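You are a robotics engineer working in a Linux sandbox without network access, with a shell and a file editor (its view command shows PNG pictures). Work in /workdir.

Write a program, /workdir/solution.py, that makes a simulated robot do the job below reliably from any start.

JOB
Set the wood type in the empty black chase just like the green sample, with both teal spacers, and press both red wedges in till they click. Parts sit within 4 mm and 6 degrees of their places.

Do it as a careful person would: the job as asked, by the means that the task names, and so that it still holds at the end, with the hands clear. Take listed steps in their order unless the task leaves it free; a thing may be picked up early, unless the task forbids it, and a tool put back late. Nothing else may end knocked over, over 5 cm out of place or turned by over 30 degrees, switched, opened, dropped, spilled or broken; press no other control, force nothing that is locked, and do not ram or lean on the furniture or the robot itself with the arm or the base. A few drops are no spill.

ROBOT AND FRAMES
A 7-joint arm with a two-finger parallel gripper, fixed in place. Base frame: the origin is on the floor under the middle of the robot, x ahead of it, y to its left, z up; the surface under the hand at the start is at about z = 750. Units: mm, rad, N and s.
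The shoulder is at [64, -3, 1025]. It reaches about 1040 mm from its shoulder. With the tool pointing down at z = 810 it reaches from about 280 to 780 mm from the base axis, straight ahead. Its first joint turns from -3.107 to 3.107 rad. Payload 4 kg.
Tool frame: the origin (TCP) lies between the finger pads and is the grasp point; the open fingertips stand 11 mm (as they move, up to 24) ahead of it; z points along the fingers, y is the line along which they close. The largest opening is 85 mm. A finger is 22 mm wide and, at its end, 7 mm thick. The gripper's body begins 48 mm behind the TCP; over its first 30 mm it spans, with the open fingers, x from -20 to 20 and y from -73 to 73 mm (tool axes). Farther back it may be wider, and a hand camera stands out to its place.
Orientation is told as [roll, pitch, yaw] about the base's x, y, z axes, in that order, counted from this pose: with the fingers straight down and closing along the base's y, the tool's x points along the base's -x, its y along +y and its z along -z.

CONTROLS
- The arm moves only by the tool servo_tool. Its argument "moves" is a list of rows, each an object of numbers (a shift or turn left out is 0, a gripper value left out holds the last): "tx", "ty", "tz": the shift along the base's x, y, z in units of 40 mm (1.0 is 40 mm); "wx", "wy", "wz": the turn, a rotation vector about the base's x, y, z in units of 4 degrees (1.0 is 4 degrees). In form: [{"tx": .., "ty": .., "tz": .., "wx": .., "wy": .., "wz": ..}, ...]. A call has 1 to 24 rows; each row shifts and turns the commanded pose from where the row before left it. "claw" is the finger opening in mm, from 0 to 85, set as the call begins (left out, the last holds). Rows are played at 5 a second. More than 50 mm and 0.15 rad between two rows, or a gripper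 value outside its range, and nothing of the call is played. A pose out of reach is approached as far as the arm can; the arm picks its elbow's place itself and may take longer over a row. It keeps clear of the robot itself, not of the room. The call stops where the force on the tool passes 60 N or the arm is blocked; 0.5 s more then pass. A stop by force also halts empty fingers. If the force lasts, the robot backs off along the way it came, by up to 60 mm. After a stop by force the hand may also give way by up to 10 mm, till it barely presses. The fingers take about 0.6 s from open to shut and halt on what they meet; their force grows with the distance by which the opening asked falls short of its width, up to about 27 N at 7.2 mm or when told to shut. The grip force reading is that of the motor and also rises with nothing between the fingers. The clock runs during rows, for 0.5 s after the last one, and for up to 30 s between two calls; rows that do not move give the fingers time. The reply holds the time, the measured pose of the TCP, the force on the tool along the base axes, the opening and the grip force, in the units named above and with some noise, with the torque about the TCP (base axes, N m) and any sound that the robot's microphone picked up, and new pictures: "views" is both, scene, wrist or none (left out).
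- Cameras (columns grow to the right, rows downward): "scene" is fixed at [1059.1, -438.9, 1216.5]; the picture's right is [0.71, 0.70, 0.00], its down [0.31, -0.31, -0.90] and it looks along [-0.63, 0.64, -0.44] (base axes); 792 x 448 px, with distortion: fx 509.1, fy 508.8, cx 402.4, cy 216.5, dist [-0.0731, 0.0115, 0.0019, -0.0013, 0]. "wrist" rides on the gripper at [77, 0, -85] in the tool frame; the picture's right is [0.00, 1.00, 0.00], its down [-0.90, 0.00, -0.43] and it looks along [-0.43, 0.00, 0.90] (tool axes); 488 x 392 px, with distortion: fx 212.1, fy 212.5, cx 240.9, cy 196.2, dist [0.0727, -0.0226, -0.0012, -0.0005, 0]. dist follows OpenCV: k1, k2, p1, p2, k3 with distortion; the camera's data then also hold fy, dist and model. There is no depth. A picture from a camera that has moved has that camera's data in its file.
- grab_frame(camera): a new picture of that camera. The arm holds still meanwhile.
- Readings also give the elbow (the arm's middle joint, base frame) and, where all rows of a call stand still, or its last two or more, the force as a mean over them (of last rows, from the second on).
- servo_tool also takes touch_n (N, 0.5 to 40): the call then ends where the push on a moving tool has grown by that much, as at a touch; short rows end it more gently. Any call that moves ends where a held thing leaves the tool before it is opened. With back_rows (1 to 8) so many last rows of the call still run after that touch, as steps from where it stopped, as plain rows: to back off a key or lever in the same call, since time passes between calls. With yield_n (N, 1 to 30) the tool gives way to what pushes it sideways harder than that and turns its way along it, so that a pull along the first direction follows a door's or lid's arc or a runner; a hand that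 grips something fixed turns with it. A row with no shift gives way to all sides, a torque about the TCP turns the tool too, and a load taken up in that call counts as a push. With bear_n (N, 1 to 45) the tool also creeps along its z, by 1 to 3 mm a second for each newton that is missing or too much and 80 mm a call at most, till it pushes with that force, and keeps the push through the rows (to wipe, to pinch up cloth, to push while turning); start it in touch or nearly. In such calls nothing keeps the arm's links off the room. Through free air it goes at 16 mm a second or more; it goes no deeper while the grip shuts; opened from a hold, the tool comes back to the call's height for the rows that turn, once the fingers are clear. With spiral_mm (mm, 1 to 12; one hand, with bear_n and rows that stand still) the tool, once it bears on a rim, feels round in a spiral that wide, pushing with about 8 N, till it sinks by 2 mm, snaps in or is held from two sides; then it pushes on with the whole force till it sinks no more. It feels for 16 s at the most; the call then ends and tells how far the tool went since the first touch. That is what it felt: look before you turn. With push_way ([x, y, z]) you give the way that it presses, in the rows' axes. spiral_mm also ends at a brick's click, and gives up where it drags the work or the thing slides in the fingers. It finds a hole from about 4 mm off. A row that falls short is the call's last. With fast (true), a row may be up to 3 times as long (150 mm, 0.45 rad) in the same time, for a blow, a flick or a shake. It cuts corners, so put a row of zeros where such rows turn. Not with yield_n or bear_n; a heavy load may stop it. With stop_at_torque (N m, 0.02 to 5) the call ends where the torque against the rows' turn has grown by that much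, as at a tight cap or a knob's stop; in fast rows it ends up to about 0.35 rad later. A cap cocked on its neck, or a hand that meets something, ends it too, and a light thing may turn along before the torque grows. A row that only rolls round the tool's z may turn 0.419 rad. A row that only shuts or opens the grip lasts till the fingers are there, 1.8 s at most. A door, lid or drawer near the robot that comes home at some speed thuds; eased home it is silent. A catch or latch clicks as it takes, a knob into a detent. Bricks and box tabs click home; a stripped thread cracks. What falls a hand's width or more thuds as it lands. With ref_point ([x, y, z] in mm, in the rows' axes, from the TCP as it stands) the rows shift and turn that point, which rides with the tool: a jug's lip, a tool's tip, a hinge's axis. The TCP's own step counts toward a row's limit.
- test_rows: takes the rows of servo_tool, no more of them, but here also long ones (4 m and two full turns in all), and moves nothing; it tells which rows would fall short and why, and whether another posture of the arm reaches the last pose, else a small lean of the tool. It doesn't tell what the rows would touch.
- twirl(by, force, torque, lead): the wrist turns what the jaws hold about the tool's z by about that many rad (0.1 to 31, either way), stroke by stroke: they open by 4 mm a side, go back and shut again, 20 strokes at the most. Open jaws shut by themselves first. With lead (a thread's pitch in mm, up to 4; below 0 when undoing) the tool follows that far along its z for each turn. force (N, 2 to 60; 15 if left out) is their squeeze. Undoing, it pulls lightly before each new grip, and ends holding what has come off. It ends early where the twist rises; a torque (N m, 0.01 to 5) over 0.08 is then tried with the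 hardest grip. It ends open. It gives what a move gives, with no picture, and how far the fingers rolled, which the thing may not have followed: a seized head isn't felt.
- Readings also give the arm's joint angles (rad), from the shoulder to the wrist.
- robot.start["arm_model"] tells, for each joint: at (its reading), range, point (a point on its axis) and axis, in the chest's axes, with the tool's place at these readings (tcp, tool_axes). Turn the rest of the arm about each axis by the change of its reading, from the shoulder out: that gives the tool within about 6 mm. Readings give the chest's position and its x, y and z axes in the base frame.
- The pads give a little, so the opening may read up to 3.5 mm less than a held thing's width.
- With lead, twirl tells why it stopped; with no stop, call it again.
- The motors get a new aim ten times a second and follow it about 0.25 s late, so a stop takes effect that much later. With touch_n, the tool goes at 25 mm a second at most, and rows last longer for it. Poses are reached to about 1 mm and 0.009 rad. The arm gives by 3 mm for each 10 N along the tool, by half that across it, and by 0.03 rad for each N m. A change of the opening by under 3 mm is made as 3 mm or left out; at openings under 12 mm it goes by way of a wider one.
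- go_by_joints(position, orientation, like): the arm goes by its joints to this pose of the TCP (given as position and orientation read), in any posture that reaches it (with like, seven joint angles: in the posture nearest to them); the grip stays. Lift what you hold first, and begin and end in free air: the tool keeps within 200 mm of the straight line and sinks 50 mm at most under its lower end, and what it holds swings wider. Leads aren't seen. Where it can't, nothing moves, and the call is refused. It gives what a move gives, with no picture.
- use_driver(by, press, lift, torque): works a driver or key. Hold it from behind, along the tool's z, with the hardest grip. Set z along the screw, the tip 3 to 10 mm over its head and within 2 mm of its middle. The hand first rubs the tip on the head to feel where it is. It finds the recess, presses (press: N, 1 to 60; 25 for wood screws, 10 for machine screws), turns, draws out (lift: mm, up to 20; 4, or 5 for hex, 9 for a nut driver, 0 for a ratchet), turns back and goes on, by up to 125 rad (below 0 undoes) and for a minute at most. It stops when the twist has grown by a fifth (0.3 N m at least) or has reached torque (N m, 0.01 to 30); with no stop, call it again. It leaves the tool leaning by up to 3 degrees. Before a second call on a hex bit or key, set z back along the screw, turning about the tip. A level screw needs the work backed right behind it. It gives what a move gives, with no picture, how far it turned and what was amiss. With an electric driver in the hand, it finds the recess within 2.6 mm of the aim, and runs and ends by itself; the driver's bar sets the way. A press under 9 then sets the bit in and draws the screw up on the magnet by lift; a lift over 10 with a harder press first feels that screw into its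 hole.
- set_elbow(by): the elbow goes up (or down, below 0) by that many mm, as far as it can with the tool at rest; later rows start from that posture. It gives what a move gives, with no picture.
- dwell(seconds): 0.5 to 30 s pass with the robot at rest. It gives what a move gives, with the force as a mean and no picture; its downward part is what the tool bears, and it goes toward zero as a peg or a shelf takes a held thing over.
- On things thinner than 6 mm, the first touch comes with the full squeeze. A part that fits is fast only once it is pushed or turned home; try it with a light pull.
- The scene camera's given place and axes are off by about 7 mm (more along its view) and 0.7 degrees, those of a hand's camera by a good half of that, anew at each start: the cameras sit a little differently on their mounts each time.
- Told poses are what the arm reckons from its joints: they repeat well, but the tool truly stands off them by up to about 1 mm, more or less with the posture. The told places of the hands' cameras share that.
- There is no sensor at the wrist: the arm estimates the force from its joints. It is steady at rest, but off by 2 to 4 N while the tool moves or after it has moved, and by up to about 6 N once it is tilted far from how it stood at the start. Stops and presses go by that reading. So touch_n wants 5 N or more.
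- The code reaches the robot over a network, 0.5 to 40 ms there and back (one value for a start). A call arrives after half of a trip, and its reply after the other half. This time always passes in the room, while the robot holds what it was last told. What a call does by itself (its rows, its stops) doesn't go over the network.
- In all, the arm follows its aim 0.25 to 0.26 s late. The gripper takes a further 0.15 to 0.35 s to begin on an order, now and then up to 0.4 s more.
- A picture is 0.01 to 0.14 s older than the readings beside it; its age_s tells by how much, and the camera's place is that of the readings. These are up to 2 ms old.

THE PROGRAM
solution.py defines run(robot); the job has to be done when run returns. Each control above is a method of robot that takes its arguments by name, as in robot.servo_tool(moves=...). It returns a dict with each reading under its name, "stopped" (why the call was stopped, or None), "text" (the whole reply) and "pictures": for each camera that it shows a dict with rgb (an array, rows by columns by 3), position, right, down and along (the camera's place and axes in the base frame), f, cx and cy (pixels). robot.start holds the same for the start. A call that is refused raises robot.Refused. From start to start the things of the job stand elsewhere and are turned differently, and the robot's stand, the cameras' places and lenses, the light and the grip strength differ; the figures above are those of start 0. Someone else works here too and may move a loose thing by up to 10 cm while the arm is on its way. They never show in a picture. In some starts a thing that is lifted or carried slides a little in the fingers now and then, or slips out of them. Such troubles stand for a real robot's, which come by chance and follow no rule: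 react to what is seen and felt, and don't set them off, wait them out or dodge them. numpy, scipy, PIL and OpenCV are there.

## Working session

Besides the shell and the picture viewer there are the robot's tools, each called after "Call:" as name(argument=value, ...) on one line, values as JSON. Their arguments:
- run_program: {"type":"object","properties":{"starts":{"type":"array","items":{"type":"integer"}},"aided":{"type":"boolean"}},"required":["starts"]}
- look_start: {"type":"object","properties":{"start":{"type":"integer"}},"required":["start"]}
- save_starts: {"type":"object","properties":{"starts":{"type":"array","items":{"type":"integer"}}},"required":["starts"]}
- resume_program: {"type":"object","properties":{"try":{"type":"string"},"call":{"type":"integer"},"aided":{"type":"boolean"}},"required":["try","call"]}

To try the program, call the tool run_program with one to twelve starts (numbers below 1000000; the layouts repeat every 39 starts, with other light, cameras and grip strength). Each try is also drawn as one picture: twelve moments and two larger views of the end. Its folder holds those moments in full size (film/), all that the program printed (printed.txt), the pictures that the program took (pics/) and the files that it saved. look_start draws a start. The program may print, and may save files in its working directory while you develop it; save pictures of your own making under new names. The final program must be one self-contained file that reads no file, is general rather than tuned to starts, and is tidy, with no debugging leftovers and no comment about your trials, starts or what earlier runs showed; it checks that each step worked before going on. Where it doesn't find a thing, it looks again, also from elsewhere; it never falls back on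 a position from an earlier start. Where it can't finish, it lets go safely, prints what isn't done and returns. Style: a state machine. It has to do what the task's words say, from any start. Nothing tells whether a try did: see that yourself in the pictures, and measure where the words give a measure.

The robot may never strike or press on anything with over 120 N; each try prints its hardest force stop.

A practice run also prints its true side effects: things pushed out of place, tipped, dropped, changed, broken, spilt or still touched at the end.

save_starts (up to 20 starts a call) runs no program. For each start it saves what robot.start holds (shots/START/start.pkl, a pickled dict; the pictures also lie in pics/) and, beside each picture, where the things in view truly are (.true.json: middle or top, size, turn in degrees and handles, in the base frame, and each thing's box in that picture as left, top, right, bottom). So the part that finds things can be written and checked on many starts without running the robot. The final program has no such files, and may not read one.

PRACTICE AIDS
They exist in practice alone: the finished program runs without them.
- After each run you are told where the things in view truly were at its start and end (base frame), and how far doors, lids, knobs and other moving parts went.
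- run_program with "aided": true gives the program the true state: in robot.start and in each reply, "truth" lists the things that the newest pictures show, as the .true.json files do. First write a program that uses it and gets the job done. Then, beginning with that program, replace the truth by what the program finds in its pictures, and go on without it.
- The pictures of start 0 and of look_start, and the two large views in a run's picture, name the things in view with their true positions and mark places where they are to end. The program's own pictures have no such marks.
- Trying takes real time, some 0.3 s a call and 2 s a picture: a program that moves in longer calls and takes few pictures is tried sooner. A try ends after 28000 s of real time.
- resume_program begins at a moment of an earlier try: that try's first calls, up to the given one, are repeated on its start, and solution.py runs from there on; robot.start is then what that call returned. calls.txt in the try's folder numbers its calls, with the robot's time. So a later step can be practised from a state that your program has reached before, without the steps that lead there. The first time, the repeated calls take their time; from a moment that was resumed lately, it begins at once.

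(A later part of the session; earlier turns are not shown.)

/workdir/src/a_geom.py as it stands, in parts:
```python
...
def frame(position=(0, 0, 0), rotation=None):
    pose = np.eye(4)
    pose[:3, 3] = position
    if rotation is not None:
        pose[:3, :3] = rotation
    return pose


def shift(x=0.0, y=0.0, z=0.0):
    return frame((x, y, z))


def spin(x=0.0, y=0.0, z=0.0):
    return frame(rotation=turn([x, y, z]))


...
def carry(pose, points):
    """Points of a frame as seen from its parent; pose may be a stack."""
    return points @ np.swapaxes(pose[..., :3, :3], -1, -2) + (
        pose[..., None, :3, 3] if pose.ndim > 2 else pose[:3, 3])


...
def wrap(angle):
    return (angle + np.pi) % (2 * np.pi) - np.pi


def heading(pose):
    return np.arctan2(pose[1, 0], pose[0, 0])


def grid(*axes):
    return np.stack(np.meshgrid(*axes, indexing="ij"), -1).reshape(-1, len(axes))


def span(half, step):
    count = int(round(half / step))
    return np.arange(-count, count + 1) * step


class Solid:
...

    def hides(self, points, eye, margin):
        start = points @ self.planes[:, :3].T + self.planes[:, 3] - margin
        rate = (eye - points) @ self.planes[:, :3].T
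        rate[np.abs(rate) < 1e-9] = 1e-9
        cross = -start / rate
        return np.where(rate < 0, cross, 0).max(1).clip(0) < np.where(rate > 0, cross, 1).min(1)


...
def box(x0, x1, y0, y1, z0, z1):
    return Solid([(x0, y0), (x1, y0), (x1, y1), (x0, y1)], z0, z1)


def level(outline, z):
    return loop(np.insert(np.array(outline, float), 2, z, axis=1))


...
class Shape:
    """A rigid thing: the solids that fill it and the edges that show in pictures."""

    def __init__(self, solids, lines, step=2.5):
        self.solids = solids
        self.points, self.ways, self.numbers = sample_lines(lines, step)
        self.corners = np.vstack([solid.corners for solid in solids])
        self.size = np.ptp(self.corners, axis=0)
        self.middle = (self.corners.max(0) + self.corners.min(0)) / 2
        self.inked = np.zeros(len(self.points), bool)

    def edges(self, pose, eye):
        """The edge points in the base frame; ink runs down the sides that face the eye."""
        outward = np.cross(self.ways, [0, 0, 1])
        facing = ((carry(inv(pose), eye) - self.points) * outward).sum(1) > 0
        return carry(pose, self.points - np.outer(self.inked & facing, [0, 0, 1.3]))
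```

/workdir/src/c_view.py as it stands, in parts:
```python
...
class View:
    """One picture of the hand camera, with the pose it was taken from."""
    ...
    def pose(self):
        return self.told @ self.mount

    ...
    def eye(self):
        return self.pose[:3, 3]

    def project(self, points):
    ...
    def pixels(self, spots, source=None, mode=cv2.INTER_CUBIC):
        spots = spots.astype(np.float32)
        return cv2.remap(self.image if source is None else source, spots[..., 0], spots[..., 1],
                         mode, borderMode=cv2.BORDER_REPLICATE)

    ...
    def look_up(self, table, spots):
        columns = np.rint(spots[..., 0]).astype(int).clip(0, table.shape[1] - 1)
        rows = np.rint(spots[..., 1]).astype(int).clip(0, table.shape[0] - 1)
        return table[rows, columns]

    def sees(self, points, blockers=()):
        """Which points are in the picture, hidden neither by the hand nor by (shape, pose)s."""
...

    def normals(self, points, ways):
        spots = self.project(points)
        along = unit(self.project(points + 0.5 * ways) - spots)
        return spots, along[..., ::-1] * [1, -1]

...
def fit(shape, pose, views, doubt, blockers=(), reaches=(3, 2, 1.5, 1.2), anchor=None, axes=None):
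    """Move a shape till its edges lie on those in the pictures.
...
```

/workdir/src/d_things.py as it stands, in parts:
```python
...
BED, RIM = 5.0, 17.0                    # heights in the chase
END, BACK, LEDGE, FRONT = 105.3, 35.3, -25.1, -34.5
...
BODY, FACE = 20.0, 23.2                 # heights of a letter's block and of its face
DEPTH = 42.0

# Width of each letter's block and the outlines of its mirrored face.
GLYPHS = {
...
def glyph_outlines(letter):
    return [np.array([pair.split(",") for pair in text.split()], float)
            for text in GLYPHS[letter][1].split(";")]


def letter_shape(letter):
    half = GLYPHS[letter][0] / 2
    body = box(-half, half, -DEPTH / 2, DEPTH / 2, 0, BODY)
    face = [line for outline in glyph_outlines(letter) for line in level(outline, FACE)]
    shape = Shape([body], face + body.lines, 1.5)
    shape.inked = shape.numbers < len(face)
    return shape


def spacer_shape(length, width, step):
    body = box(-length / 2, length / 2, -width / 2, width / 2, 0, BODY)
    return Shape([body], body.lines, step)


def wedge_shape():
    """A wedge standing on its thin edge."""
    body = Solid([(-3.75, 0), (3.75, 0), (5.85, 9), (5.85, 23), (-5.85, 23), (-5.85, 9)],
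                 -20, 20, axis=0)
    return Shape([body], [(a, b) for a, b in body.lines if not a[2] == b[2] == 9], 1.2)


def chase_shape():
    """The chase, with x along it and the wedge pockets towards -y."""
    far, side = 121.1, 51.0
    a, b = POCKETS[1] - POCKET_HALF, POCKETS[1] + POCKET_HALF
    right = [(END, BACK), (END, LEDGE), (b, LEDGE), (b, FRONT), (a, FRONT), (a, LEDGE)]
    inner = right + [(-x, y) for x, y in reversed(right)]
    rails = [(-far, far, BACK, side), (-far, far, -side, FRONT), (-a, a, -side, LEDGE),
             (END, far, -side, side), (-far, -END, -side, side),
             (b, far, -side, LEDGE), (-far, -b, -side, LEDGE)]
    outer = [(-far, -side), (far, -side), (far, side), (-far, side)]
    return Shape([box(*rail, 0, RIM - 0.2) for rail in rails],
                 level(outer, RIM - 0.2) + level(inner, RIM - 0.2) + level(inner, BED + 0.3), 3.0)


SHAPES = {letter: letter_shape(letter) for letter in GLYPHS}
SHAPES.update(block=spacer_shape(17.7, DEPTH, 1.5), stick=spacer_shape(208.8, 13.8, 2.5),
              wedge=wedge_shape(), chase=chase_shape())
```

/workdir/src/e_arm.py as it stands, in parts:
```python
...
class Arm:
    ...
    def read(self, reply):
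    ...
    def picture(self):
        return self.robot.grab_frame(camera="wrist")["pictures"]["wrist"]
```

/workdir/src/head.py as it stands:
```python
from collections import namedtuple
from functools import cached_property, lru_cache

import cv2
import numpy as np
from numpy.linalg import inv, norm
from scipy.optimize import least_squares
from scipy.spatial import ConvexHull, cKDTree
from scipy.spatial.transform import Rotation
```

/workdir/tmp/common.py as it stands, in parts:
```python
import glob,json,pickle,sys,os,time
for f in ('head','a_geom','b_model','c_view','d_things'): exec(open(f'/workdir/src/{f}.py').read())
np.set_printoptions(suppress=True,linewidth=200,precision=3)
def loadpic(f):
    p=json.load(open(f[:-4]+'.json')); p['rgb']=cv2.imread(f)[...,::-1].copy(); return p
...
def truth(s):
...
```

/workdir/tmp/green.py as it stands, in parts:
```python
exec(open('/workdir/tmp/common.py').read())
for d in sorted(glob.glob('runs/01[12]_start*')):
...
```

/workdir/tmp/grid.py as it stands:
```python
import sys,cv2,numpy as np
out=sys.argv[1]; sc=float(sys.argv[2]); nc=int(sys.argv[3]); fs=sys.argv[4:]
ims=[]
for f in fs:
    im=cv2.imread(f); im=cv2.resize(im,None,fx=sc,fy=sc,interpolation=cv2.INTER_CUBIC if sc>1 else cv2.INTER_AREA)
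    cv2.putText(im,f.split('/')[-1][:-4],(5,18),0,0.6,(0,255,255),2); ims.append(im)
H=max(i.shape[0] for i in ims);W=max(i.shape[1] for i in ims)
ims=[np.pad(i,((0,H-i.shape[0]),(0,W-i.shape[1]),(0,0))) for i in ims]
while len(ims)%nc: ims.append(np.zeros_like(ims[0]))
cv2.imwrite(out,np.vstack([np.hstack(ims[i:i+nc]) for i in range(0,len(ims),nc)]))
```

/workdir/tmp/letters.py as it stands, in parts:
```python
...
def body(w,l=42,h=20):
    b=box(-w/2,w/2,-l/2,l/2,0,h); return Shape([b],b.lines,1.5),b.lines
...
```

```bash
cd /workdir && cat > src/f_find.py <<'EOF'
# ---------------------------------------------------------------- finding things

def paint(colours, name):
    """Which of the colours are of the named paint."""
    hue, depth, _ = np.moveaxis(cv2.cvtColor(colours.clip(0, 255) / 255, cv2.COLOR_RGB2HSV), -1, 0)
    middle, width, least, most = PAINTS[name]
    return (np.abs((hue - middle + 180) % 360 - 180) <= width) & (depth >= least) & (depth <= most)


def likeness(view, shape, pose, blockers=()):
    """From 0 to 1, how well the picture's colours match those of a shape at this pose."""
    shares, tones = [], {}
    for name, points in shape.swatches:
        points = carry(pose, points)
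        seen = view.sees(points, [(shape, pose), *blockers])
        if seen.sum() >= 6:
            colours = view.pixels(view.project(points[seen])[None], mode=cv2.INTER_LINEAR)
            tones[name] = colours[0, :, 0]
            shares.append(paint(colours, name).mean())
    for dark, light in (("ink", "wood"), ("iron", "steel")):
        if dark in tones and light in tones:
            shares.append((1.15 * tones[dark][:, None] < tones[light]).mean() ** 2)
    return min(shares, default=0.0)


def scan(view, shape, rest, floor, centre, half, count=3):
    """The poses on a level floor at which the shape's top edges show best in the picture."""
    points, ways = carry(rest, shape.points), shape.ways @ rest[:3, :3].T
    top = (points[:, 2] > points[:, 2].max() - 2.5) & (np.abs(ways[:, 2]) < 0.3)
    points, ways = points[top], ways[top]
    radius = norm(points[:, :2], axis=1).max()
    step = 1.5 if radius < 50 else 3.0
    cells, colours, field = view.flat(round(floor + points[:, 2].max(), 1), *centre[:2], half, step)
    gate = 1.0
    if shape.swatches[0][0] in ("red", "teal", "green"):
        width = int(np.sort(shape.size)[1] / step) + 1
        gate = cv2.blur(paint(colours, shape.swatches[0][0]).astype(np.float32), (width, width))
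        gate = np.minimum(gate / 0.15, 1)
    reach = int(radius / step) + 2
    yaws = np.linspace(0, 2 * np.pi, int(np.pi * radius / step) + 1, endpoint=False)
    best, best_yaw = np.zeros((2,) + field.shape[:2], np.float32)
    padded = np.pad(field, ((reach, reach), (reach, reach), (0, 0)))
    for yaw in yaws:
        kernel = np.zeros((2 * reach + 1, 2 * reach + 1, 2), np.float32)
        places = np.rint(carry(spin(z=yaw), points)[:, :2] / step).astype(int) + reach
        angles = 2 * (np.arctan2(ways[:, 1], ways[:, 0]) + yaw)
        np.add.at(kernel, tuple(places.T), -np.c_[np.cos(angles), np.sin(angles)] / len(points))
        score = cv2.matchTemplate(padded, kernel, cv2.TM_CCORR) * gate
        best_yaw[score > best] = yaw
        best = np.maximum(best, score)
    found = []
    for _ in range(count):
        peak = np.unravel_index(best.argmax(), best.shape)
        found.append((best[peak], shift(*cells[peak][:2], floor) @ spin(z=best_yaw[peak]) @ rest))
        best[norm(cells - cells[peak], axis=2) < 0.8 * radius] = 0
    return found
EOF
python - <<'EOF'
import re
p='/workdir/src/c_view.py'; s=open(p).read()
s=s.replace('''    def normals(self, points, ways):''','''    @lru_cache(maxsize=4)
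    def flat(self, height, x, y, half, step):
        """The picture laid on a level plane: the cells, their colours, and their edges.

        An edge is given as a vector at twice its normal's angle, of length 1 where it is strong.
        """
        axis = span(half, step)
        cells = grid(x + axis, y + axis, [height]).reshape(len(axis), len(axis), 3)
        spots = self.project(cells)
        blur = 0.3 + 0.3 * step * self.focal[0] / (self.eye[2] - height)
        colours = self.pixels(spots, cv2.GaussianBlur(self.image, (0, 0), blur))
        dy, dx = (cv2.Sobel(colours, -1, *order) / 8 for order in ((1, 0), (0, 1)))
        field = np.dstack([(dx * dx - dy * dy).sum(2), 2 * (dx * dy).sum(2)])
        seen = cv2.erode(self.look_up(self.clear, spots), np.ones((5, 5)))
        field *= (seen / (norm(field, axis=2) + 150))[..., None]
        return cells, colours, cv2.GaussianBlur(field, (0, 0), 0.5)

    def normals(self, points, ways):''')
open(p,'w').write(s)
p='/workdir/src/a_geom.py'; s=open(p).read()
s=s.replace('''    """A rigid thing: the solids that fill it and the edges that show in pictures."""

    def __init__(self, solids, lines, step=2.5):
        self.solids = solids
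''','''    """A rigid thing: the solids that fill it, and the edges and paints that show in pictures."""

    def __init__(self, solids, lines, step, swatches):
        self.solids, self.swatches = solids, swatches
''')
s=s.replace('''    def hides(self''','''    def skin(self, step, inset=1.0):
        """Points on the faces, away from the edges."""
        low, high = self.corners.min(0), self.corners.max(0)
        points = []
        for axis in range(3):
            axes = [np.linspace(a + inset, b - inset, int((b - a) / step) + 2)
                    for a, b in zip(low, high)]
            axes[axis] = [low[axis], high[axis]]
            points.append(grid(*axes))
        points = np.vstack(points)
        return points[self.depth(points) > -0.3]

    def hides(self''')
open(p,'w').write(s)
p='/workdir/src/d_things.py'; s=open(p).read()
s=s.replace('''# Width of each letter's''','''# Middle and half width of each paint's hue in degrees, its least and its greatest saturation.
PAINTS = {"red": (358, 14, 0.3, 1), "teal": (183, 19, 0.28, 1), "green": (145, 27, 0.2, 1),
          "wood": (40, 24, 0.17, 1), "ink": (0, 180, 0, 0.5), "iron": (0, 180, 0, 0.45),
          "steel": (0, 180, 0, 0.35)}

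# Width of each letter's''')
s=s.replace('''    shape = Shape([body], face + body.lines, 1.5)
''','''    spots = grid(span(half - 1.5, 1.0), span(DEPTH / 2 - 1.5, 1.0))
    outline, *holes = (points.astype(np.float32) for points in glyph_outlines(letter))
    inside = np.array([min([cv2.pointPolygonTest(outline, tuple(spot), True)]
                           + [-cv2.pointPolygonTest(hole, tuple(spot), True) for hole in holes])
                       for spot in spots])
    shape = Shape([body], face + body.lines, 1.5,
                  [("ink", np.insert(spots[inside > 1.2], 2, FACE, axis=1)),
                   ("wood", np.insert(spots[inside < -2.0], 2, BODY + 1, axis=1))])
''')
s=s.replace("Shape([body], body.lines, step)",'Shape([body], body.lines, step, [("teal", body.skin(4.0))])')
s=s.replace("    return Shape([body], [(a, b) for a, b in body.lines if not a[2] == b[2] == 9], 1.2)",'''    return Shape([body], [(a, b) for a, b in body.lines if not a[2] == b[2] == 9], 1.2,
                 [("red", body.skin(3.0))])''')
s=s.replace('''def chase_shape():
    """The chase, with x along it and the wedge pockets towards -y."""''','''def chase_shape(filled):
    """The empty chase or the filled sample, with x along it and the wedge pockets towards -y."""''')
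s=s.replace('''    return Shape([box(*rail, 0, RIM - 0.2) for rail in rails],
                 level(outer, RIM - 0.2) + level(inner, RIM - 0.2) + level(inner, BED + 0.3), 3.0)
''','''    solids, lines = [box(*rail, 0, RIM - 0.2) for rail in rails], level(outer, RIM - 0.2)
    tops = np.vstack([grid(span(110, 5), [-43], [RIM]), grid([-113, 113], span(40, 5), [RIM])])
    if filled:
        lines += level([(-END, LEDGE), (END, LEDGE), (END, BACK), (-END, BACK)], RIM - 0.2)[1::2]
        return Shape(solids + [box(-55, 55, BACK, side, RIM, 53)], lines, 3.0,
                     [("green", tops), ("teal", grid(span(95, 5), [-14.2], [BED + BODY])),
                      ("red", grid(np.r_[-66:-43:4, 44:67:4], [-29, -27], [28]))])
    return Shape(solids, lines + level(inner, RIM - 0.2) + level(inner, BED + 0.3), 3.0,
                 [("iron", tops), ("steel", grid(span(90, 10), span(15, 7), [BED]))])
''')
s=s.replace("wedge=wedge_shape(), chase=chase_shape())","wedge=wedge_shape(), chase=chase_shape(False), sample=chase_shape(True))")
open(p,'w').write(s)
p='/workdir/tmp/common.py'; s=open(p).read()
s=s.replace("'d_things')","'d_things','f_find')")
open(p,'w').write(s)
EOF
cat > tmp/scantest.py <<'EOF'
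exec(open('/workdir/tmp/common.py').read())
s=int(sys.argv[1]); d=glob.glob(f'runs/01[12]_start{s}')[0]
V=[View(loadpic(f),85,np.eye(4)) for f in sorted(glob.glob(d+'/pics/*wrist.png'))[1:]]
T=truth(s)
LY=shift(z=5.85)@spin(x=np.pi/2)@shift(z=-11.5)
res={}
tt={}
for i,v in enumerate(V):
    c=v.eye
    for k,sh in SHAPES.items():
        t0=time.time()
        for sc,P in scan(v,sh,LY if k=='wedge' else np.eye(4),750,c,300):
            res.setdefault(k,[]).append((sc,i,P))
        tt[k]=tt.get(k,0)+time.time()-t0
print({k:round(t,1) for k,t in tt.items()})
for k,r in res.items():
    r.sort(key=lambda a:-a[0]); o=[]
    for sc,i,P in r[:9]:
        e=min([norm(carry(P,SHAPES[k].middle)-carry(Q,SHAPES[k].middle)) for n,Q in T if n==k],default=-1)
        o.append('%.2f/%.2f v%d e%.0f'%(sc,likeness(V[i],SHAPES[k],P),i,e))
    print(k,' | '.join(o))
EOF
python tmp/scantest.py 41; python tmp/scantest.py 59
```

```text
{'S': 4.4, 'N': 4.8, 'E': 4.4, 'D': 4.8, 'R': 4.7, 'A': 5.0, 'G': 4.1, 'block': 5.3, 'stick': 4.5, 'wedge': 5.3, 'chase': 5.9, 'sample': 5.8}
S 0.72/0.96 v0 e691 | 0.70/1.00 v7 e3 | 0.70/0.95 v6 e4 | 0.69/0.97 v2 e689 | 0.67/1.00 v1 e690 | 0.64/0.99 v4 e4 | 0.46/0.69 v6 e162 | 0.45/0.67 v1 e850 | 0.44/0.53 v8 e172
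N 0.68/1.00 v6 e3 | 0.66/0.98 v0 e849 | 0.65/0.99 v1 e848 | 0.64/0.99 v7 e6 | 0.59/1.00 v5 e2 | 0.49/0.24 v1 e923 | 0.48/0.70 v1 e948 | 0.48/0.17 v6 e120 | 0.47/0.12 v6 e245
E 0.62/1.00 v0 e479 | 0.57/1.00 v1 e479 | 0.57/1.00 v8 e2 | 0.45/1.00 v7 e3 | 0.43/0.01 v0 e526 | 0.42/0.57 v8 e195 | 0.41/0.57 v0 e505 | 0.40/0.04 v6 e153 | 0.39/0.40 v6 e293
D 0.77/1.00 v8 e6 | 0.75/1.00 v1 e554 | 0.74/0.90 v0 e556 | 0.72/1.00 v7 e3 | 0.68/1.00 v3 e3 | 0.54/0.75 v0 e643 | 0.52/0.78 v1 e642 | 0.51/0.80 v7 e136 | 0.50/0.31 v0 e529
R 0.67/0.99 v0 e808 | 0.67/1.00 v7 e3 | 0.65/1.00 v6 e2 | 0.64/1.00 v1 e808 | 0.44/0.32 v1 e757 | 0.42/0.21 v6 e176 | 0.40/0.32 v0 e759 | 0.38/0.23 v7 e174 | 0.38/0.18 v1 e735
A 0.71/1.00 v6 e4 | 0.68/1.00 v0 e732 | 0.67/1.00 v7 e1 | 0.66/1.00 v8 e6 | 0.66/0.98 v1 e731 | 0.46/0.00 v3 e443 | 0.41/0.68 v6 e243 | 0.40/0.00 v2 e453 | 0.40/0.45 v4 e143
G 0.73/0.96 v0 e701 | 0.72/1.00 v7 e1 | 0.71/1.00 v8 e5 | 0.71/0.98 v6 e5 | 0.70/0.99 v1 e701 | 0.50/0.77 v8 e137 | 0.49/0.86 v7 e133 | 0.48/0.41 v2 e535 | 0.48/0.86 v1 e615
block 0.75/0.66 v1 e3 | 0.74/0.61 v2 e4 | 0.65/0.59 v0 e239 | 0.62/0.50 v1 e240 | 0.47/0.26 v1 e185 | 0.47/0.42 v5 e910 | 0.46/0.49 v4 e907 | 0.45/0.50 v0 e282 | 0.45/0.57 v0 e232
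stick 0.78/0.79 v9 e6 | 0.76/0.60 v0 e146 | 0.72/0.58 v1 e143 | 0.65/0.50 v1 e3 | 0.46/0.42 v0 e3 | 0.46/0.20 v0 e101 | 0.45/0.46 v9 e92 | 0.45/0.06 v1 e244 | 0.45/0.60 v9 e82
wedge 0.66/0.79 v9 e3 | 0.65/0.75 v0 e6 | 0.61/0.86 v1 e1 | 0.59/0.73 v8 e4 | 0.56/0.81 v8 e1 | 0.55/0.60 v2 e3 | 0.52/0.59 v7 e5 | 0.47/0.77 v0 e128 | 0.46/0.80 v0 e240
chase 0.59/1.00 v8 e4 | 0.52/0.37 v1 e404 | 0.47/1.00 v2 e1 | 0.39/0.22 v0 e405 | 0.37/1.00 v9 e6 | 0.32/0.04 v3 e247 | 0.31/0.00 v5 e405 | 0.30/0.05 v2 e241 | 0.28/0.19 v2 e117
sample 0.55/0.79 v0 e-1 | 0.52/0.00 v1 e-1 | 0.26/0.00 v2 e-1 | 0.24/0.00 v1 e-1 | 0.23/0.00 v9 e-1 | 0.23/0.00 v1 e-1 | 0.23/0.00 v2 e-1 | 0.20/0.00 v2 e-1 | 0.20/0.00 v5 e-1
{'S': 4.2, 'N': 4.6, 'E': 4.3, 'D': 4.5, 'R': 4.4, 'A': 4.7, 'G': 3.9, 'block': 5.1, 'stick': 4.3, 'wedge': 5.1, 'chase': 5.7, 'sample': 5.6}
S 0.72/0.95 v0 e481 | 0.67/0.98 v7 e12 | 0.67/1.00 v1 e480 | 0.65/0.98 v9 e6 | 0.59/0.99 v8 e4 | 0.48/0.55 v7 e176 | 0.45/0.60 v8 e173 | 0.42/0.65 v1 e639 | 0.42/0.52 v0 e532
N 0.68/1.00 v0 e582 | 0.66/1.00 v1 e581 | 0.54/0.25 v1 e653 | 0.52/0.99 v8 e7 | 0.51/0.63 v1 e679 | 0.50/0.01 v7 e258 | 0.50/0.00 v9 e357 | 0.49/0.64 v0 e680 | 0.49/0.01 v8 e256
E 0.59/0.98 v0 e665 | 0.58/1.00 v1 e663 | 0.51/1.00 v7 e7 | 0.42/0.41 v8 e206 | 0.42/0.00 v0 e715 | 0.40/0.56 v0 e691 | 0.40/0.02 v1 e715 | 0.39/0.16 v1 e327 | 0.39/0.34 v3 e189
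D 0.77/0.92 v0 e577 | 0.77/0.96 v1 e575 | 0.73/1.00 v7 e10 | 0.70/0.99 v8 e2 | 0.66/0.96 v3 e9 | 0.63/0.85 v8 e78 | 0.60/0.85 v7 e84 | 0.53/0.42 v1 e548 | 0.51/0.30 v0 e553
R 0.65/0.99 v0 e578 | 0.65/0.96 v1 e577 | 0.53/1.00 v8 e5 | 0.44/0.25 v1 e526 | 0.42/0.31 v0 e528 | 0.41/0.20 v1 e505 | 0.40/0.00 v5 e591 | 0.40/0.22 v0 e506 | 0.40/0.96 v9 e8
A 0.69/1.00 v0 e899 | 0.66/0.98 v1 e898 | 0.57/1.00 v6 e9 | 0.56/0.99 v7 e4 | 0.44/0.00 v2 e583 | 0.42/0.00 v3 e373 | 0.41/0.71 v0 e789 | 0.40/0.70 v1 e788 | 0.40/0.26 v1 e829
G 0.73/0.96 v8 e2 | 0.73/0.99 v7 e8 | 0.61/0.94 v3 e6 | 0.50/0.86 v7 e74 | 0.48/0.80 v1 e643 | 0.48/0.89 v8 e80 | 0.48/0.81 v0 e645 | 0.47/0.49 v1 e568 | 0.46/0.43 v0 e567
block 0.71/0.63 v0 e3 | 0.65/0.62 v1 e6 | 0.61/0.55 v2 e12 | 0.50/0.44 v9 e154 | 0.49/0.29 v4 e921 | 0.48/0.41 v9 e278 | 0.48/0.49 v4 e857 | 0.48/0.45 v5 e926 | 0.48/0.40 v8 e155
stick 0.83/0.46 v8 e10 | 0.79/0.74 v9 e3 | 0.67/0.59 v0 e379 | 0.60/0.34 v1 e378 | 0.48/0.33 v5 e744 | 0.47/0.12 v4 e735 | 0.46/0.29 v9 e85 | 0.46/0.49 v8 e78 | 0.46/0.52 v8 e94
wedge 0.62/0.80 v2 e10 | 0.58/0.69 v9 e7 | 0.57/0.60 v1 e4 | 0.54/0.65 v0 e3 | 0.54/0.88 v0 e5 | 0.49/0.85 v1 e9 | 0.47/0.81 v0 e145 | 0.42/0.65 v1 e138 | 0.30/0.00 v2 e32
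chase 0.59/1.00 v8 e9 | 0.55/1.00 v9 e4 | 0.44/0.45 v1 e363 | 0.35/0.00 v2 e100 | 0.35/0.15 v0 e365 | 0.34/0.05 v2 e249 | 0.34/1.00 v1 e7 | 0.32/0.00 v8 e150 | 0.31/0.04 v3 e310
sample 0.42/1.00 v1 e-1 | 0.39/1.00 v0 e-1 | 0.34/0.00 v5 e-1 | 0.32/0.00 v4 e-1 | 0.28/0.36 v0 e-1 | 0.26/0.00 v1 e-1 | 0.26/0.00 v1 e-1 | 0.24/0.00 v2 e-1 | 0.22/0.00 v3 e-1
```

```bash
cd /workdir && python - <<'EOF'
p='/workdir/src/f_find.py'; s=open(p).read()
i=s.index('def scan(')
s=s[:i]+'''def scan(view, shape, rest, floor, centre, half):
    """Yield (score, pose) for the places on a level floor where the shape's top edges show best."""
    points, ways = carry(rest, shape.points), shape.ways @ rest[:3, :3].T
    top = (points[:, 2] > points[:, 2].max() - 2.5) & (np.abs(ways[:, 2]) < 0.3)
    points, angles = points[top], np.arctan2(ways[top, 1], ways[top, 0])
    radius = norm(points[:, :2], axis=1).max()
    step = 2.0 if radius < 50 else 3.5
    cells, colours, field = view.flat(round(floor + points[:, 2].max(), 1), *centre[:2], half, step)
    gate = norm(field, axis=2) > 0.1
    if shape.swatches[0][0] in ("red", "teal", "green"):
        gate &= cv2.blur(paint(colours, shape.swatches[0][0]) * 1.0, (5, 5)) > 0.15
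    field = (field[..., 0] + 1j * field[..., 1]) * gate
    if np.abs(field).sum() < 15:
        return
    size = [fft.next_fast_len(len(field) + int(radius / step))] * 2
    spectrum = fft.fft2(field.astype(np.complex64), size)
    yaws = np.linspace(0, 2 * np.pi, int(np.pi * radius / step) + 1, endpoint=False)
    scores = np.zeros(yaws.shape + field.shape, np.float32)
    for yaw, score in zip(yaws, scores):
        kernel = np.zeros(size, np.complex64)
        places = np.rint(carry(spin(z=yaw), points)[:, :2] / step).astype(int)
        np.add.at(kernel, tuple(-places.T), -np.exp(-2j * (angles + yaw)) / len(points))
        score[:] = fft.ifft2(spectrum * fft.fft2(kernel)).real[:len(field), :len(field)]
    best = scores.max(0)
    for _ in range(4):
        i, j = np.unravel_index(best.argmax(), best.shape)
        if best[i, j] > 0.2:
            yield best[i, j], shift(*cells[i, j, :2], floor) @ spin(z=yaws[scores[:, i, j].argmax()]) @ rest
        best[norm(cells - cells[i, j], axis=2) < 0.8 * radius] = 0


def half_turn(shape, pose):
    """The pose turned by 180 degrees about the vertical through the shape's middle."""
    middle = frame(carry(pose, shape.middle))
    return middle @ spin(z=np.pi) @ inv(middle) @ pose


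def sightings(view, kind, rest, floor, centre, half, doubt):
    """Yield (worth, kind, pose) for what looks like a thing of that kind."""
    shape = SHAPES[kind]
    for score, pose in scan(view, shape, rest, floor, centre, half):
        rivals = []
        for start in (pose, half_turn(shape, pose)):
            if likeness(view, shape, start) > 0.15:
                found = fit(shape, start, [view], doubt, reaches=(3, 2, 1.2))
                rivals.append((found.support * likeness(view, shape, found.pose), found.pose))
        if rivals:
            quality, pose = max(rivals, key=lambda rival: rival[0])
            yield np.sqrt(score) * quality, kind, pose
'''
open(p,'w').write(s)
p='/workdir/src/head.py'; s=open(p).read()
s=s.replace("from scipy.optimize","from scipy import fft\nfrom scipy.optimize")
open(p,'w').write(s)
EOF
cat > tmp/scantest.py <<'EOF'
exec(open('/workdir/tmp/common.py').read())
cv2.setNumThreads(1)
LY=shift(z=5.85)@spin(x=np.pi/2)@shift(z=-11.5)
for s in map(int,sys.argv[1:]):
    d=glob.glob(f'runs/01[12]_start{s}')[0]
    V=[View(loadpic(f),85,np.eye(4)) for f in sorted(glob.glob(d+'/pics/*wrist.png'))[1:]]
    T=truth(s); res=[]; t0=time.time()
    for i,v in enumerate(V):
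        for k,sh in SHAPES.items():
            for w,_,P in sightings(v,k,LY if k=='wedge' else np.eye(4),750,v.eye,290,[4,4,3,.004,.004,.1]):
                res.append((w,k,P,i))
    pickle.dump(res,open(f'tmp/sight{s}.pkl','wb')); print(s,round(time.time()-t0))
EOF
cat > tmp/scanrep.py <<'EOF'
exec(open('/workdir/tmp/common.py').read())
for f in sorted(glob.glob('tmp/sight*.pkl')):
    s=int(f[9:-4]); res=pickle.load(open(f,'rb')); T=truth(s); res.sort(key=lambda a:-a[0])
    sm=[r for r in res if r[1]=='sample']
    SP=sm[0][2] if sm else shift(x=9999)
    o=['sample %.2f'%(sm[0][0] if sm else 0)]
    for k in SHAPES:
        if k=='sample': continue
        mid=SHAPES[k].middle
        R=[r for r in res if r[1]==k and (np.abs(carry(inv(SP),carry(r[2],mid))[:2])>[121,51]).any()]
        Q=[q for n,q in T if n==k]
        good=[max([r for r in R if norm((carry(r[2],mid)-carry(q,mid))[:2])<16],key=lambda r:r[0],default=None) for q in Q]
        bad=[r for r in R if all(norm((carry(r[2],mid)-carry(q,mid))[:2])>=(16 if k not in('stick','chase') else 120) for q in Q)]
        free=[r for r in bad if all(norm((carry(r[2],mid)-carry(q,SHAPES[n].middle))[:2])>=20 for n,q in T)]
        fl=''.join('!' for g,q in zip(good,Q) if g is not None and k in 'S E D R A G chase'.split() and abs(wrap(heading(g[2])-heading(q)))>.3)
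        o.append(k+' '+'+'.join('%d'%(100*g[0] if g else 0) for g in good)+fl+'/%d/%d'%(100*bad[0][0] if bad else 0,100*free[0][0] if free else 0))
    print(s,' '.join(o))
EOF
export OMP_NUM_THREADS=1 OPENBLAS_NUM_THREADS=1; (python tmp/scantest.py 41 42 46 51 54 55 30 56 &  python tmp/scantest.py 59 62 67 69 73 75; wait) | tr '\n' ';'; echo; python tmp/scanrep.py
```

```text
59 9;62 10;67 10;69 9;73 9;75 9;41 10;42 10;46 10;51 10;54 10;55 9;30 9;56 8;
30 sample 0.40 S 75/29/6 N 70/20/9 E 70/27/2 D 79/44/8 R 78/15/3 A 75/21/10 G 76/44/5 block 66/31/31 stick 79/0/0 wedge 83+76/12/12 chase 69/13/13
41 sample 0.61 S 75/33/3 N 78/25/0 E 61/24/5 D 81/49/4 R 77/13/4 A 75/25/9 G 78/49/7 block 57/22/22 stick 78/5/5 wedge 64+73/15/15 chase 75/9/9
42 sample 0.56 S 79/30/6 N 71/16/5 E 73/29/7 D 78/44/7 R 71/12/7 A 73/28/9 G 71/45/5 block 51/26/26 stick 63/7/7 wedge 70+74/8/8 chase 63/5/5
46 sample 0.60 S 49/27/4 N 69/25/3 E 71/21/2 D 75/44/7 R 75/13/6 A 71/21/10 G 75/41/7 block 56/28/28 stick 58/20/20 wedge 68+67/3/3 chase 76/6/6
51 sample 0.60 S 81/32/8 N 74/23/4 E 71/26/7 D 79/45/9 R 74/17/6 A 76/21/10 G 75/59/8 block 49/19/19 stick 63/4/4 wedge 67+67/10/10 chase 60/11/11
54 sample 0.55 S 75/31/12 N 73/12/5 E 60/30/8 D 76/43/5 R 73/11/3 A 69/23/6 G 73/48/3 block 70/28/28 stick 78/2/2 wedge 69+68/10/10 chase 59/10/10
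55 sample 0.47 S 76/34/7 N 69/12/12 E 65/29/16 D 81/43/13 R 69/14/8 A 76/27/12 G 82/43/28 block 69/33/33 stick 75/0/0 wedge 75+78/7/7 chase 63/10/10
56 sample 0.00 S 71/28/6 N 67/15/15 E 66/25/8 D 82/39/10 R 70/16/16 A 76/26/11 G 77/47/7 block 67/16/16 stick 77/0/0 wedge 63+0/13/13 chase 68/12/12
59 sample 0.60 S 66/25/6 N 61/20/4 E 59/24/4 D 75/45/8 R 69/13/6 A 71/9/9 G 76/48/6 block 50/26/26 stick 66/17/17 wedge 67+56/11/11 chase 64/9/9
62 sample 0.44 S 76/29/16 N 68/26/3 E 64/20/11 D 78/44/9 R 75/11/6 A 68/9/9 G 74/46/11 block 53/28/28 stick 57/36/36 wedge 66+57/13/9 chase 66/9/9
67 sample 0.31 S 77/31/13 N 67/12/8 E 68/29/9 D 80/43/10 R 70/13/7 A 71/21/11 G 69/34/7 block 66/28/28 stick 84/9/9 wedge 69+66/9/9 chase 63/12/12
69 sample 0.55 S 72/27/4 N 75/21/3 E 69/19/0 D 80/39/6 R 75/15/2 A 73/20/6 G 75/48/7 block 62/31/31 stick 59/4/4 wedge 69+73/2/2 chase 73/10/10
73 sample 0.48 S 70/33/4 N 67/22/5 E 64/26/6 D 76/34/6 R 70/10/5 A 73/25/11 G 70/41/7 block 59/23/23 stick 74/0/0 wedge 75+70/14/13 chase 62/8/8
75 sample 0.47 S 75/27/5 N 0/9/9 E 60/28/8 D 78/41/17 R 60/13/11 A 63/8/8 G 63/42/14 block 50/20/20 stick 43/22/22 wedge 75+82/22/22 chase 58/12/12
```

```bash
cd /workdir && python tmp/grid.py tmp/a.png 1 4 $(ls runs/012_start75/pics/*wrist.png | tail -10) ; python - <<'EOF'
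exec(open('/workdir/tmp/common.py').read())
print([(n,P[:2,3].round()) for n,P in truth(75)])
for s in (75,59,51,46,62):
    d=glob.glob(f'runs/01[12]_start{s}')[0]
    V=[View(loadpic(f),85,np.eye(4)) for f in sorted(glob.glob(d+'/pics/*wrist.png'))[1:]]
    res=pickle.load(open(f'tmp/sight{s}.pkl','rb')); res.sort(key=lambda a:-a[0])
    for k in ('block','stick'):
        w,_,P,i=[r for r in res if r[1]==k][0]; sh=SHAPES[k]
        loc=sh.swatches[0][1]; pts=carry(P,loc); m=V[i].sees(pts,[(sh,P)])
        h=cv2.cvtColor(V[i].pixels(V[i].project(pts)[None])/255,cv2.COLOR_RGB2HSV)[0]*[1,100,100]
        top=m&(loc[:,2]==20); side=m&(loc[:,2]<20)
        print(s,k,i,top.sum(),side.sum(),np.percentile(h[top],[10,50,90],axis=0).T.round().astype(int).tolist(),np.percentile(h[side],[10,50,90],axis=0).T.round().astype(int).tolist())
EOF
```

```text
[('chase', array([571., 169.])), ('D', array([276., 460.])), ('G', array([315., 555.])), ('S', array([455., 351.])), ('A', array([504.,  86.])), ('N', array([275., 350.])), ('E', array([379., 402.])), ('R', array([326., 177.])), ('block', array([580.,  22.])), ('stick', array([588., -74.])), ('wedge', array([671., -33.])), ('wedge', array([719.,  76.]))]
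75 block 8 72 126 [[168, 177, 179], [30, 45, 49], [43, 46, 48]] [[60, 153, 174], [24, 42, 49], [11, 20, 29]]
75 stick 9 270 378 [[164, 175, 180], [26, 45, 49], [36, 37, 39]] [[89, 153, 173], [25, 43, 52], [11, 13, 25]]
59 block 0 72 126 [[173, 182, 183], [29, 47, 49], [51, 60, 61]] [[79, 170, 179], [13, 39, 50], [16, 36, 41]]
59 stick 9 270 378 [[179, 182, 183], [34, 46, 48], [55, 59, 62]] [[144, 174, 179], [13, 36, 44], [35, 37, 46]]
51 block 9 72 126 [[162, 173, 174], [30, 43, 45], [69, 72, 74]] [[51, 164, 174], [18, 41, 47], [20, 36, 45]]
51 stick 2 269 381 [[163, 173, 174], [33, 48, 49], [45, 48, 50]] [[70, 170, 173], [21, 46, 52], [19, 23, 32]]
46 block 0 72 126 [[173, 181, 182], [33, 48, 50], [53, 57, 58]] [[63, 171, 175], [18, 44, 49], [15, 26, 33]]
46 stick 9 192 342 [[177, 181, 182], [37, 50, 52], [56, 59, 60]] [[106, 175, 178], [15, 45, 51], [33, 36, 44]]
62 block 8 72 126 [[173, 182, 183], [33, 51, 52], [60, 67, 68]] [[65, 162, 177], [18, 38, 53], [21, 28, 39]]
62 stick 9 270 143 [[174, 181, 182], [33, 48, 52], [52, 57, 60]] [[30, 156, 174], [17, 21, 33], [39, 42, 44]]
```

View /workdir/tmp/a.png

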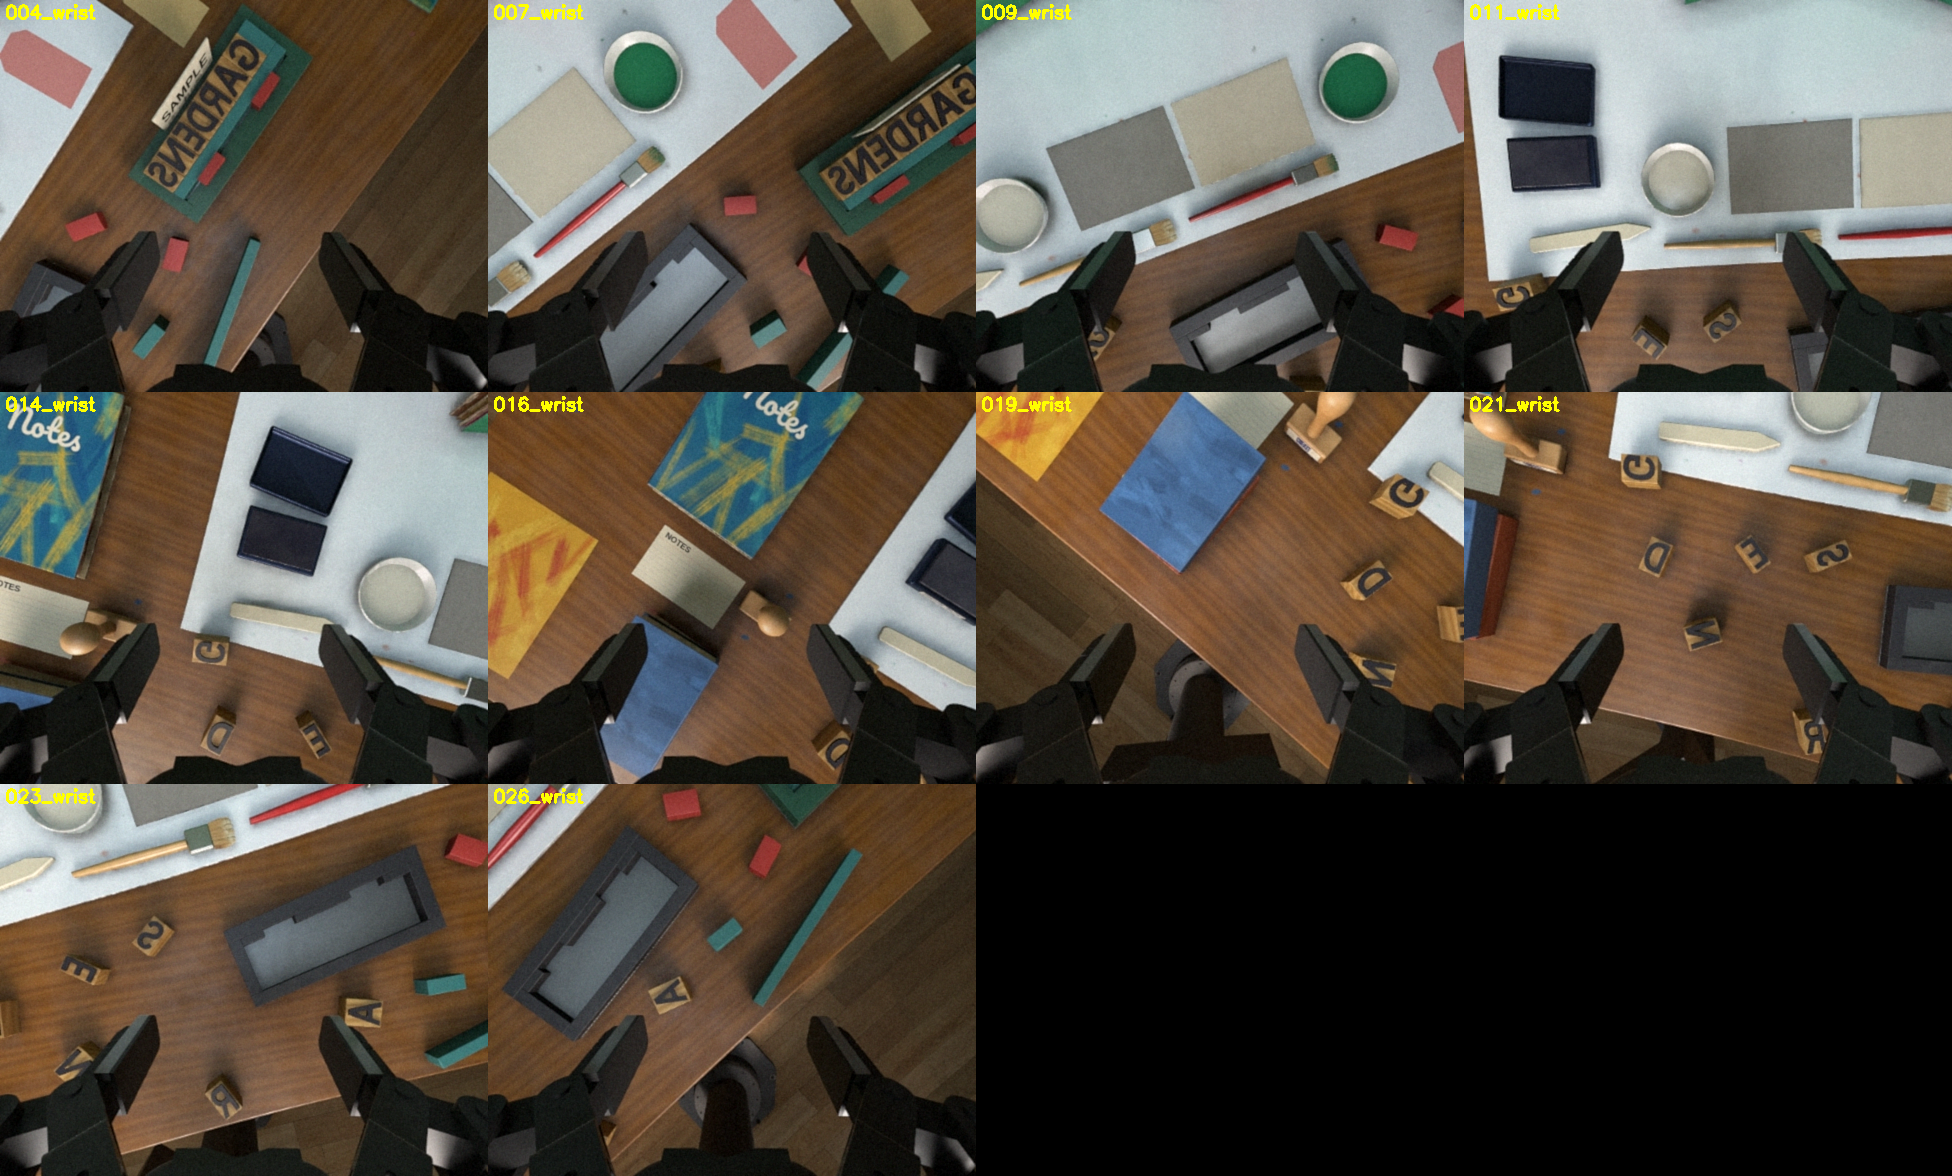

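```bash
cd /workdir && python - <<'EOF'
exec(open('/workdir/tmp/common.py').read())
for s,k in ((75,'N'),(46,'S'),(75,'A'),(75,'R')):
    d=glob.glob(f'runs/01[12]_start{s}')[0]
    V=[View(loadpic(f),85,np.eye(4)) for f in sorted(glob.glob(d+'/pics/*wrist.png'))[1:]]
    Q=dict(truth(s))[k]; sh=SHAPES[k]
    for i,v in enumerate(V):
        if v.sees(carry(Q,sh.points)).mean()<.5: continue
        for sc,P in scan(v,sh,np.eye(4),750,v.eye,290):
            e=norm(P[:3,3]-Q[:3,3])
            if e<15:
                F=fit(sh,P,[v],[4,4,3,.004,.004,.1],reaches=(3,2,1.2))
                o=[]
                for n,loc in sh.swatches:
                    pts=carry(F.pose,loc); m=v.sees(pts); c=v.pixels(v.project(pts[m])[None])
                    o.append((n,m.sum(),np.median(c[0],0).round().tolist(),np.median(cv2.cvtColor(c/255,cv2.COLOR_RGB2HSV)[0]*[1,100,100],0).round().tolist()))
                print(s,k,i,'%.2f e%.0f like %.2f'%(sc,e,likeness(v,sh,P)),round(F.support,2),round(likeness(v,sh,F.pose),2),o)
        print(s,k,i,[(round(float(sc),2),round(norm(P[:3,3]-Q[:3,3]))) for sc,P in scan(v,sh,np.eye(4),750,v.eye,290)])
EOF
```

```text
75 N 7 [(0.47, 226), (0.47, 280), (0.46, 286), (0.46, 267)]
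46 S 8 [(0.42, 352), (0.33, 305), (0.32, 169), (0.32, 153)]
46 S 9 0.34 e4 like 0.95 0.92 0.92 [('ink', np.int64(118), [72.0, 74.0, 77.0], [216.0, 7.0, 30.0]), ('wood', np.int64(117), [175.0, 154.0, 118.0], [39.0, 33.0, 69.0])]
46 S 9 [(0.34, 4), (0.29, 18), (0.27, 197), (0.26, 50)]
75 A 8 0.53 e1 like 1.00 0.74 1.0 [('ink', np.int64(264), [53.0, 50.0, 50.0], [232.0, 9.0, 21.0]), ('wood', np.int64(419), [166.0, 132.0, 83.0], [36.0, 49.0, 65.0])]
75 A 8 [(0.53, 1), (0.42, 259), (0.41, 415), (0.41, 364)]
75 A 9 0.54 e3 like 1.00 0.87 1.0 [('ink', np.int64(264), [54.0, 53.0, 54.0], [242.0, 8.0, 22.0]), ('wood', np.int64(420), [159.0, 129.0, 88.0], [35.0, 43.0, 62.0])]
75 A 9 [(0.54, 3), (0.39, 257), (0.39, 252), (0.38, 250)]
75 R 8 0.45 e2 like 0.99 0.91 1.0 [('ink', np.int64(206), [74.0, 70.0, 70.0], [294.0, 6.0, 29.0]), ('wood', np.int64(97), [133.0, 111.0, 83.0], [33.0, 39.0, 52.0])]
75 R 8 [(0.45, 2), (0.37, 335), (0.37, 303), (0.36, 313)]
```

```bash
cd /workdir && python - <<'EOF'
p='/workdir/src/f_find.py'; s=open(p).read()
s=s.replace('''        seen = view.sees(points, [(shape, pose), *blockers])
''','''        seen = view.sees(points, [(shape, pose), *blockers]) & (points[:, 2] > points[:, 2].max() - 0.9 - 0.03 * shape.size.max())
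''')
s=s.replace("for _ in range(4):","for _ in range(14):")
s=s.replace("> 0.15:\n                found","> 0.3:\n                found")
open(p,'w').write(s)
p='/workdir/src/c_view.py'; s=open(p).read()
s=s.replace("dy, dx = (cv2.Sobel(colours, -1, *order) / 8 for order in ((1, 0), (0, 1)))","dy, dx = (cv2.Sobel(np.log(colours.clip(0) + 30), -1, *order) / 8 for order in ((1, 0), (0, 1)))")
s=s.replace("(norm(field, axis=2) + 150)","(norm(field, axis=2) + 0.008)")
open(p,'w').write(s)
EOF
export OMP_NUM_THREADS=1 OPENBLAS_NUM_THREADS=1; (python tmp/scantest.py 41 42 46 51 54 55 30  &  python tmp/scantest.py 59 62 67 69 73 75 56; wait) | tr '\n' ';'; echo; python tmp/scanrep.py
```

```text
59 14;62 14;67 14;69 14;73 14;75 14;56 12;41 14;42 14;46 14;51 15;54 14;55 13;30 12;
30 sample 0.46 S 76/29/6 N 70/20/10 E 71/26/0 D 80/45/6 R 79/15/4 A 75/21/9 G 77/43/10 block 79/34/34 stick 86/0/0 wedge 85+80/0/0 chase 74/13/13
41 sample 0.66 S 77/34/5 N 79/26/0 E 63/25/14 D 83/51/9 R 78/24/7 A 76/26/12 G 80/50/15 block 80/41/41 stick 86/0/0 wedge 75+78/31/31 chase 80/8/8
42 sample 0.59 S 80/31/7 N 72/30/5 E 74/29/12 D 79/46/10 R 72/29/8 A 74/27/12 G 73/45/6 block 70/38/38 stick 71/9/9 wedge 76+78/10/7 chase 67/0/0
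46 sample 0.63 S 49/28/5 N 70/25/9 E 72/22/12 D 77/45/9 R 77/19/0 A 72/22/12 G 76/41/8 block 79/38/38 stick 71/20/20 wedge 78+76/14/14 chase 79/6/6
51 sample 0.63 S 80/32/9 N 74/22/11 E 71/26/8 D 80/46/13 R 74/17/6 A 75/21/12 G 77/60/12 block 69/30/30 stick 76/0/0 wedge 78+71/19/19 chase 60/10/10
54 sample 0.57 S 76/31/12 N 73/12/5 E 62/31/15 D 77/43/8 R 72/11/8 A 69/23/10 G 74/49/4 block 78/37/37 stick 84/26/26 wedge 68+74/12/12 chase 63/8/8
55 sample 0.44 S 78/34/11 N 70/24/12 E 67/32/16 D 81/43/14 R 71/19/13 A 76/28/12 G 82/43/29 block 78/33/33 stick 83/0/0 wedge 80+77/17/17 chase 64/10/10
56 sample 0.00 S 73/28/14 N 69/28/15 E 69/25/11 D 84/39/10 R 72/17/16 A 77/26/12 G 78/48/9 block 76/28/28 stick 85/0/0 wedge 74+0/18/18 chase 74/13/13
59 sample 0.62 S 68/26/6 N 63/26/6 E 62/23/10 D 77/45/8 R 74/14/9 A 72/20/13 G 77/48/8 block 65/41/41 stick 83/17/17 wedge 73+61/13/13 chase 67/9/9
62 sample 0.46 S 77/30/17 N 69/26/11 E 65/25/25 D 78/45/9 R 76/11/8 A 70/12/12 G 75/47/10 block 82/41/41 stick 70/35/35 wedge 71+68/24/15 chase 69/10/10
67 sample 0.32 S 78/31/14 N 67/25/12 E 67/29/29 D 79/42/10 R 69/17/7 A 71/21/16 G 68/34/12 block 73/34/34 stick 86/14/14 wedge 69+70/14/14 chase 64/13/13
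69 sample 0.61 S 77/28/7 N 77/25/0 E 72/21/11 D 83/41/10 R 79/20/0 A 75/21/10 G 77/49/9 block 80/41/41 stick 74/0/0 wedge 82+80/12/7 chase 80/24/24
73 sample 0.50 S 71/33/14 N 68/22/12 E 65/27/6 D 77/34/9 R 71/25/7 A 73/25/14 G 70/41/9 block 66/36/36 stick 87/0/0 wedge 77+72/17/17 chase 62/8/8
75 sample 0.54 S 77/27/8 N 64/17/12 E 65/28/10 D 80/43/15 R 64/14/12 A 65/26/19 G 64/44/14 block 80/30/30 stick 66/22/22 wedge 79+82/29/29 chase 67/0/0
```

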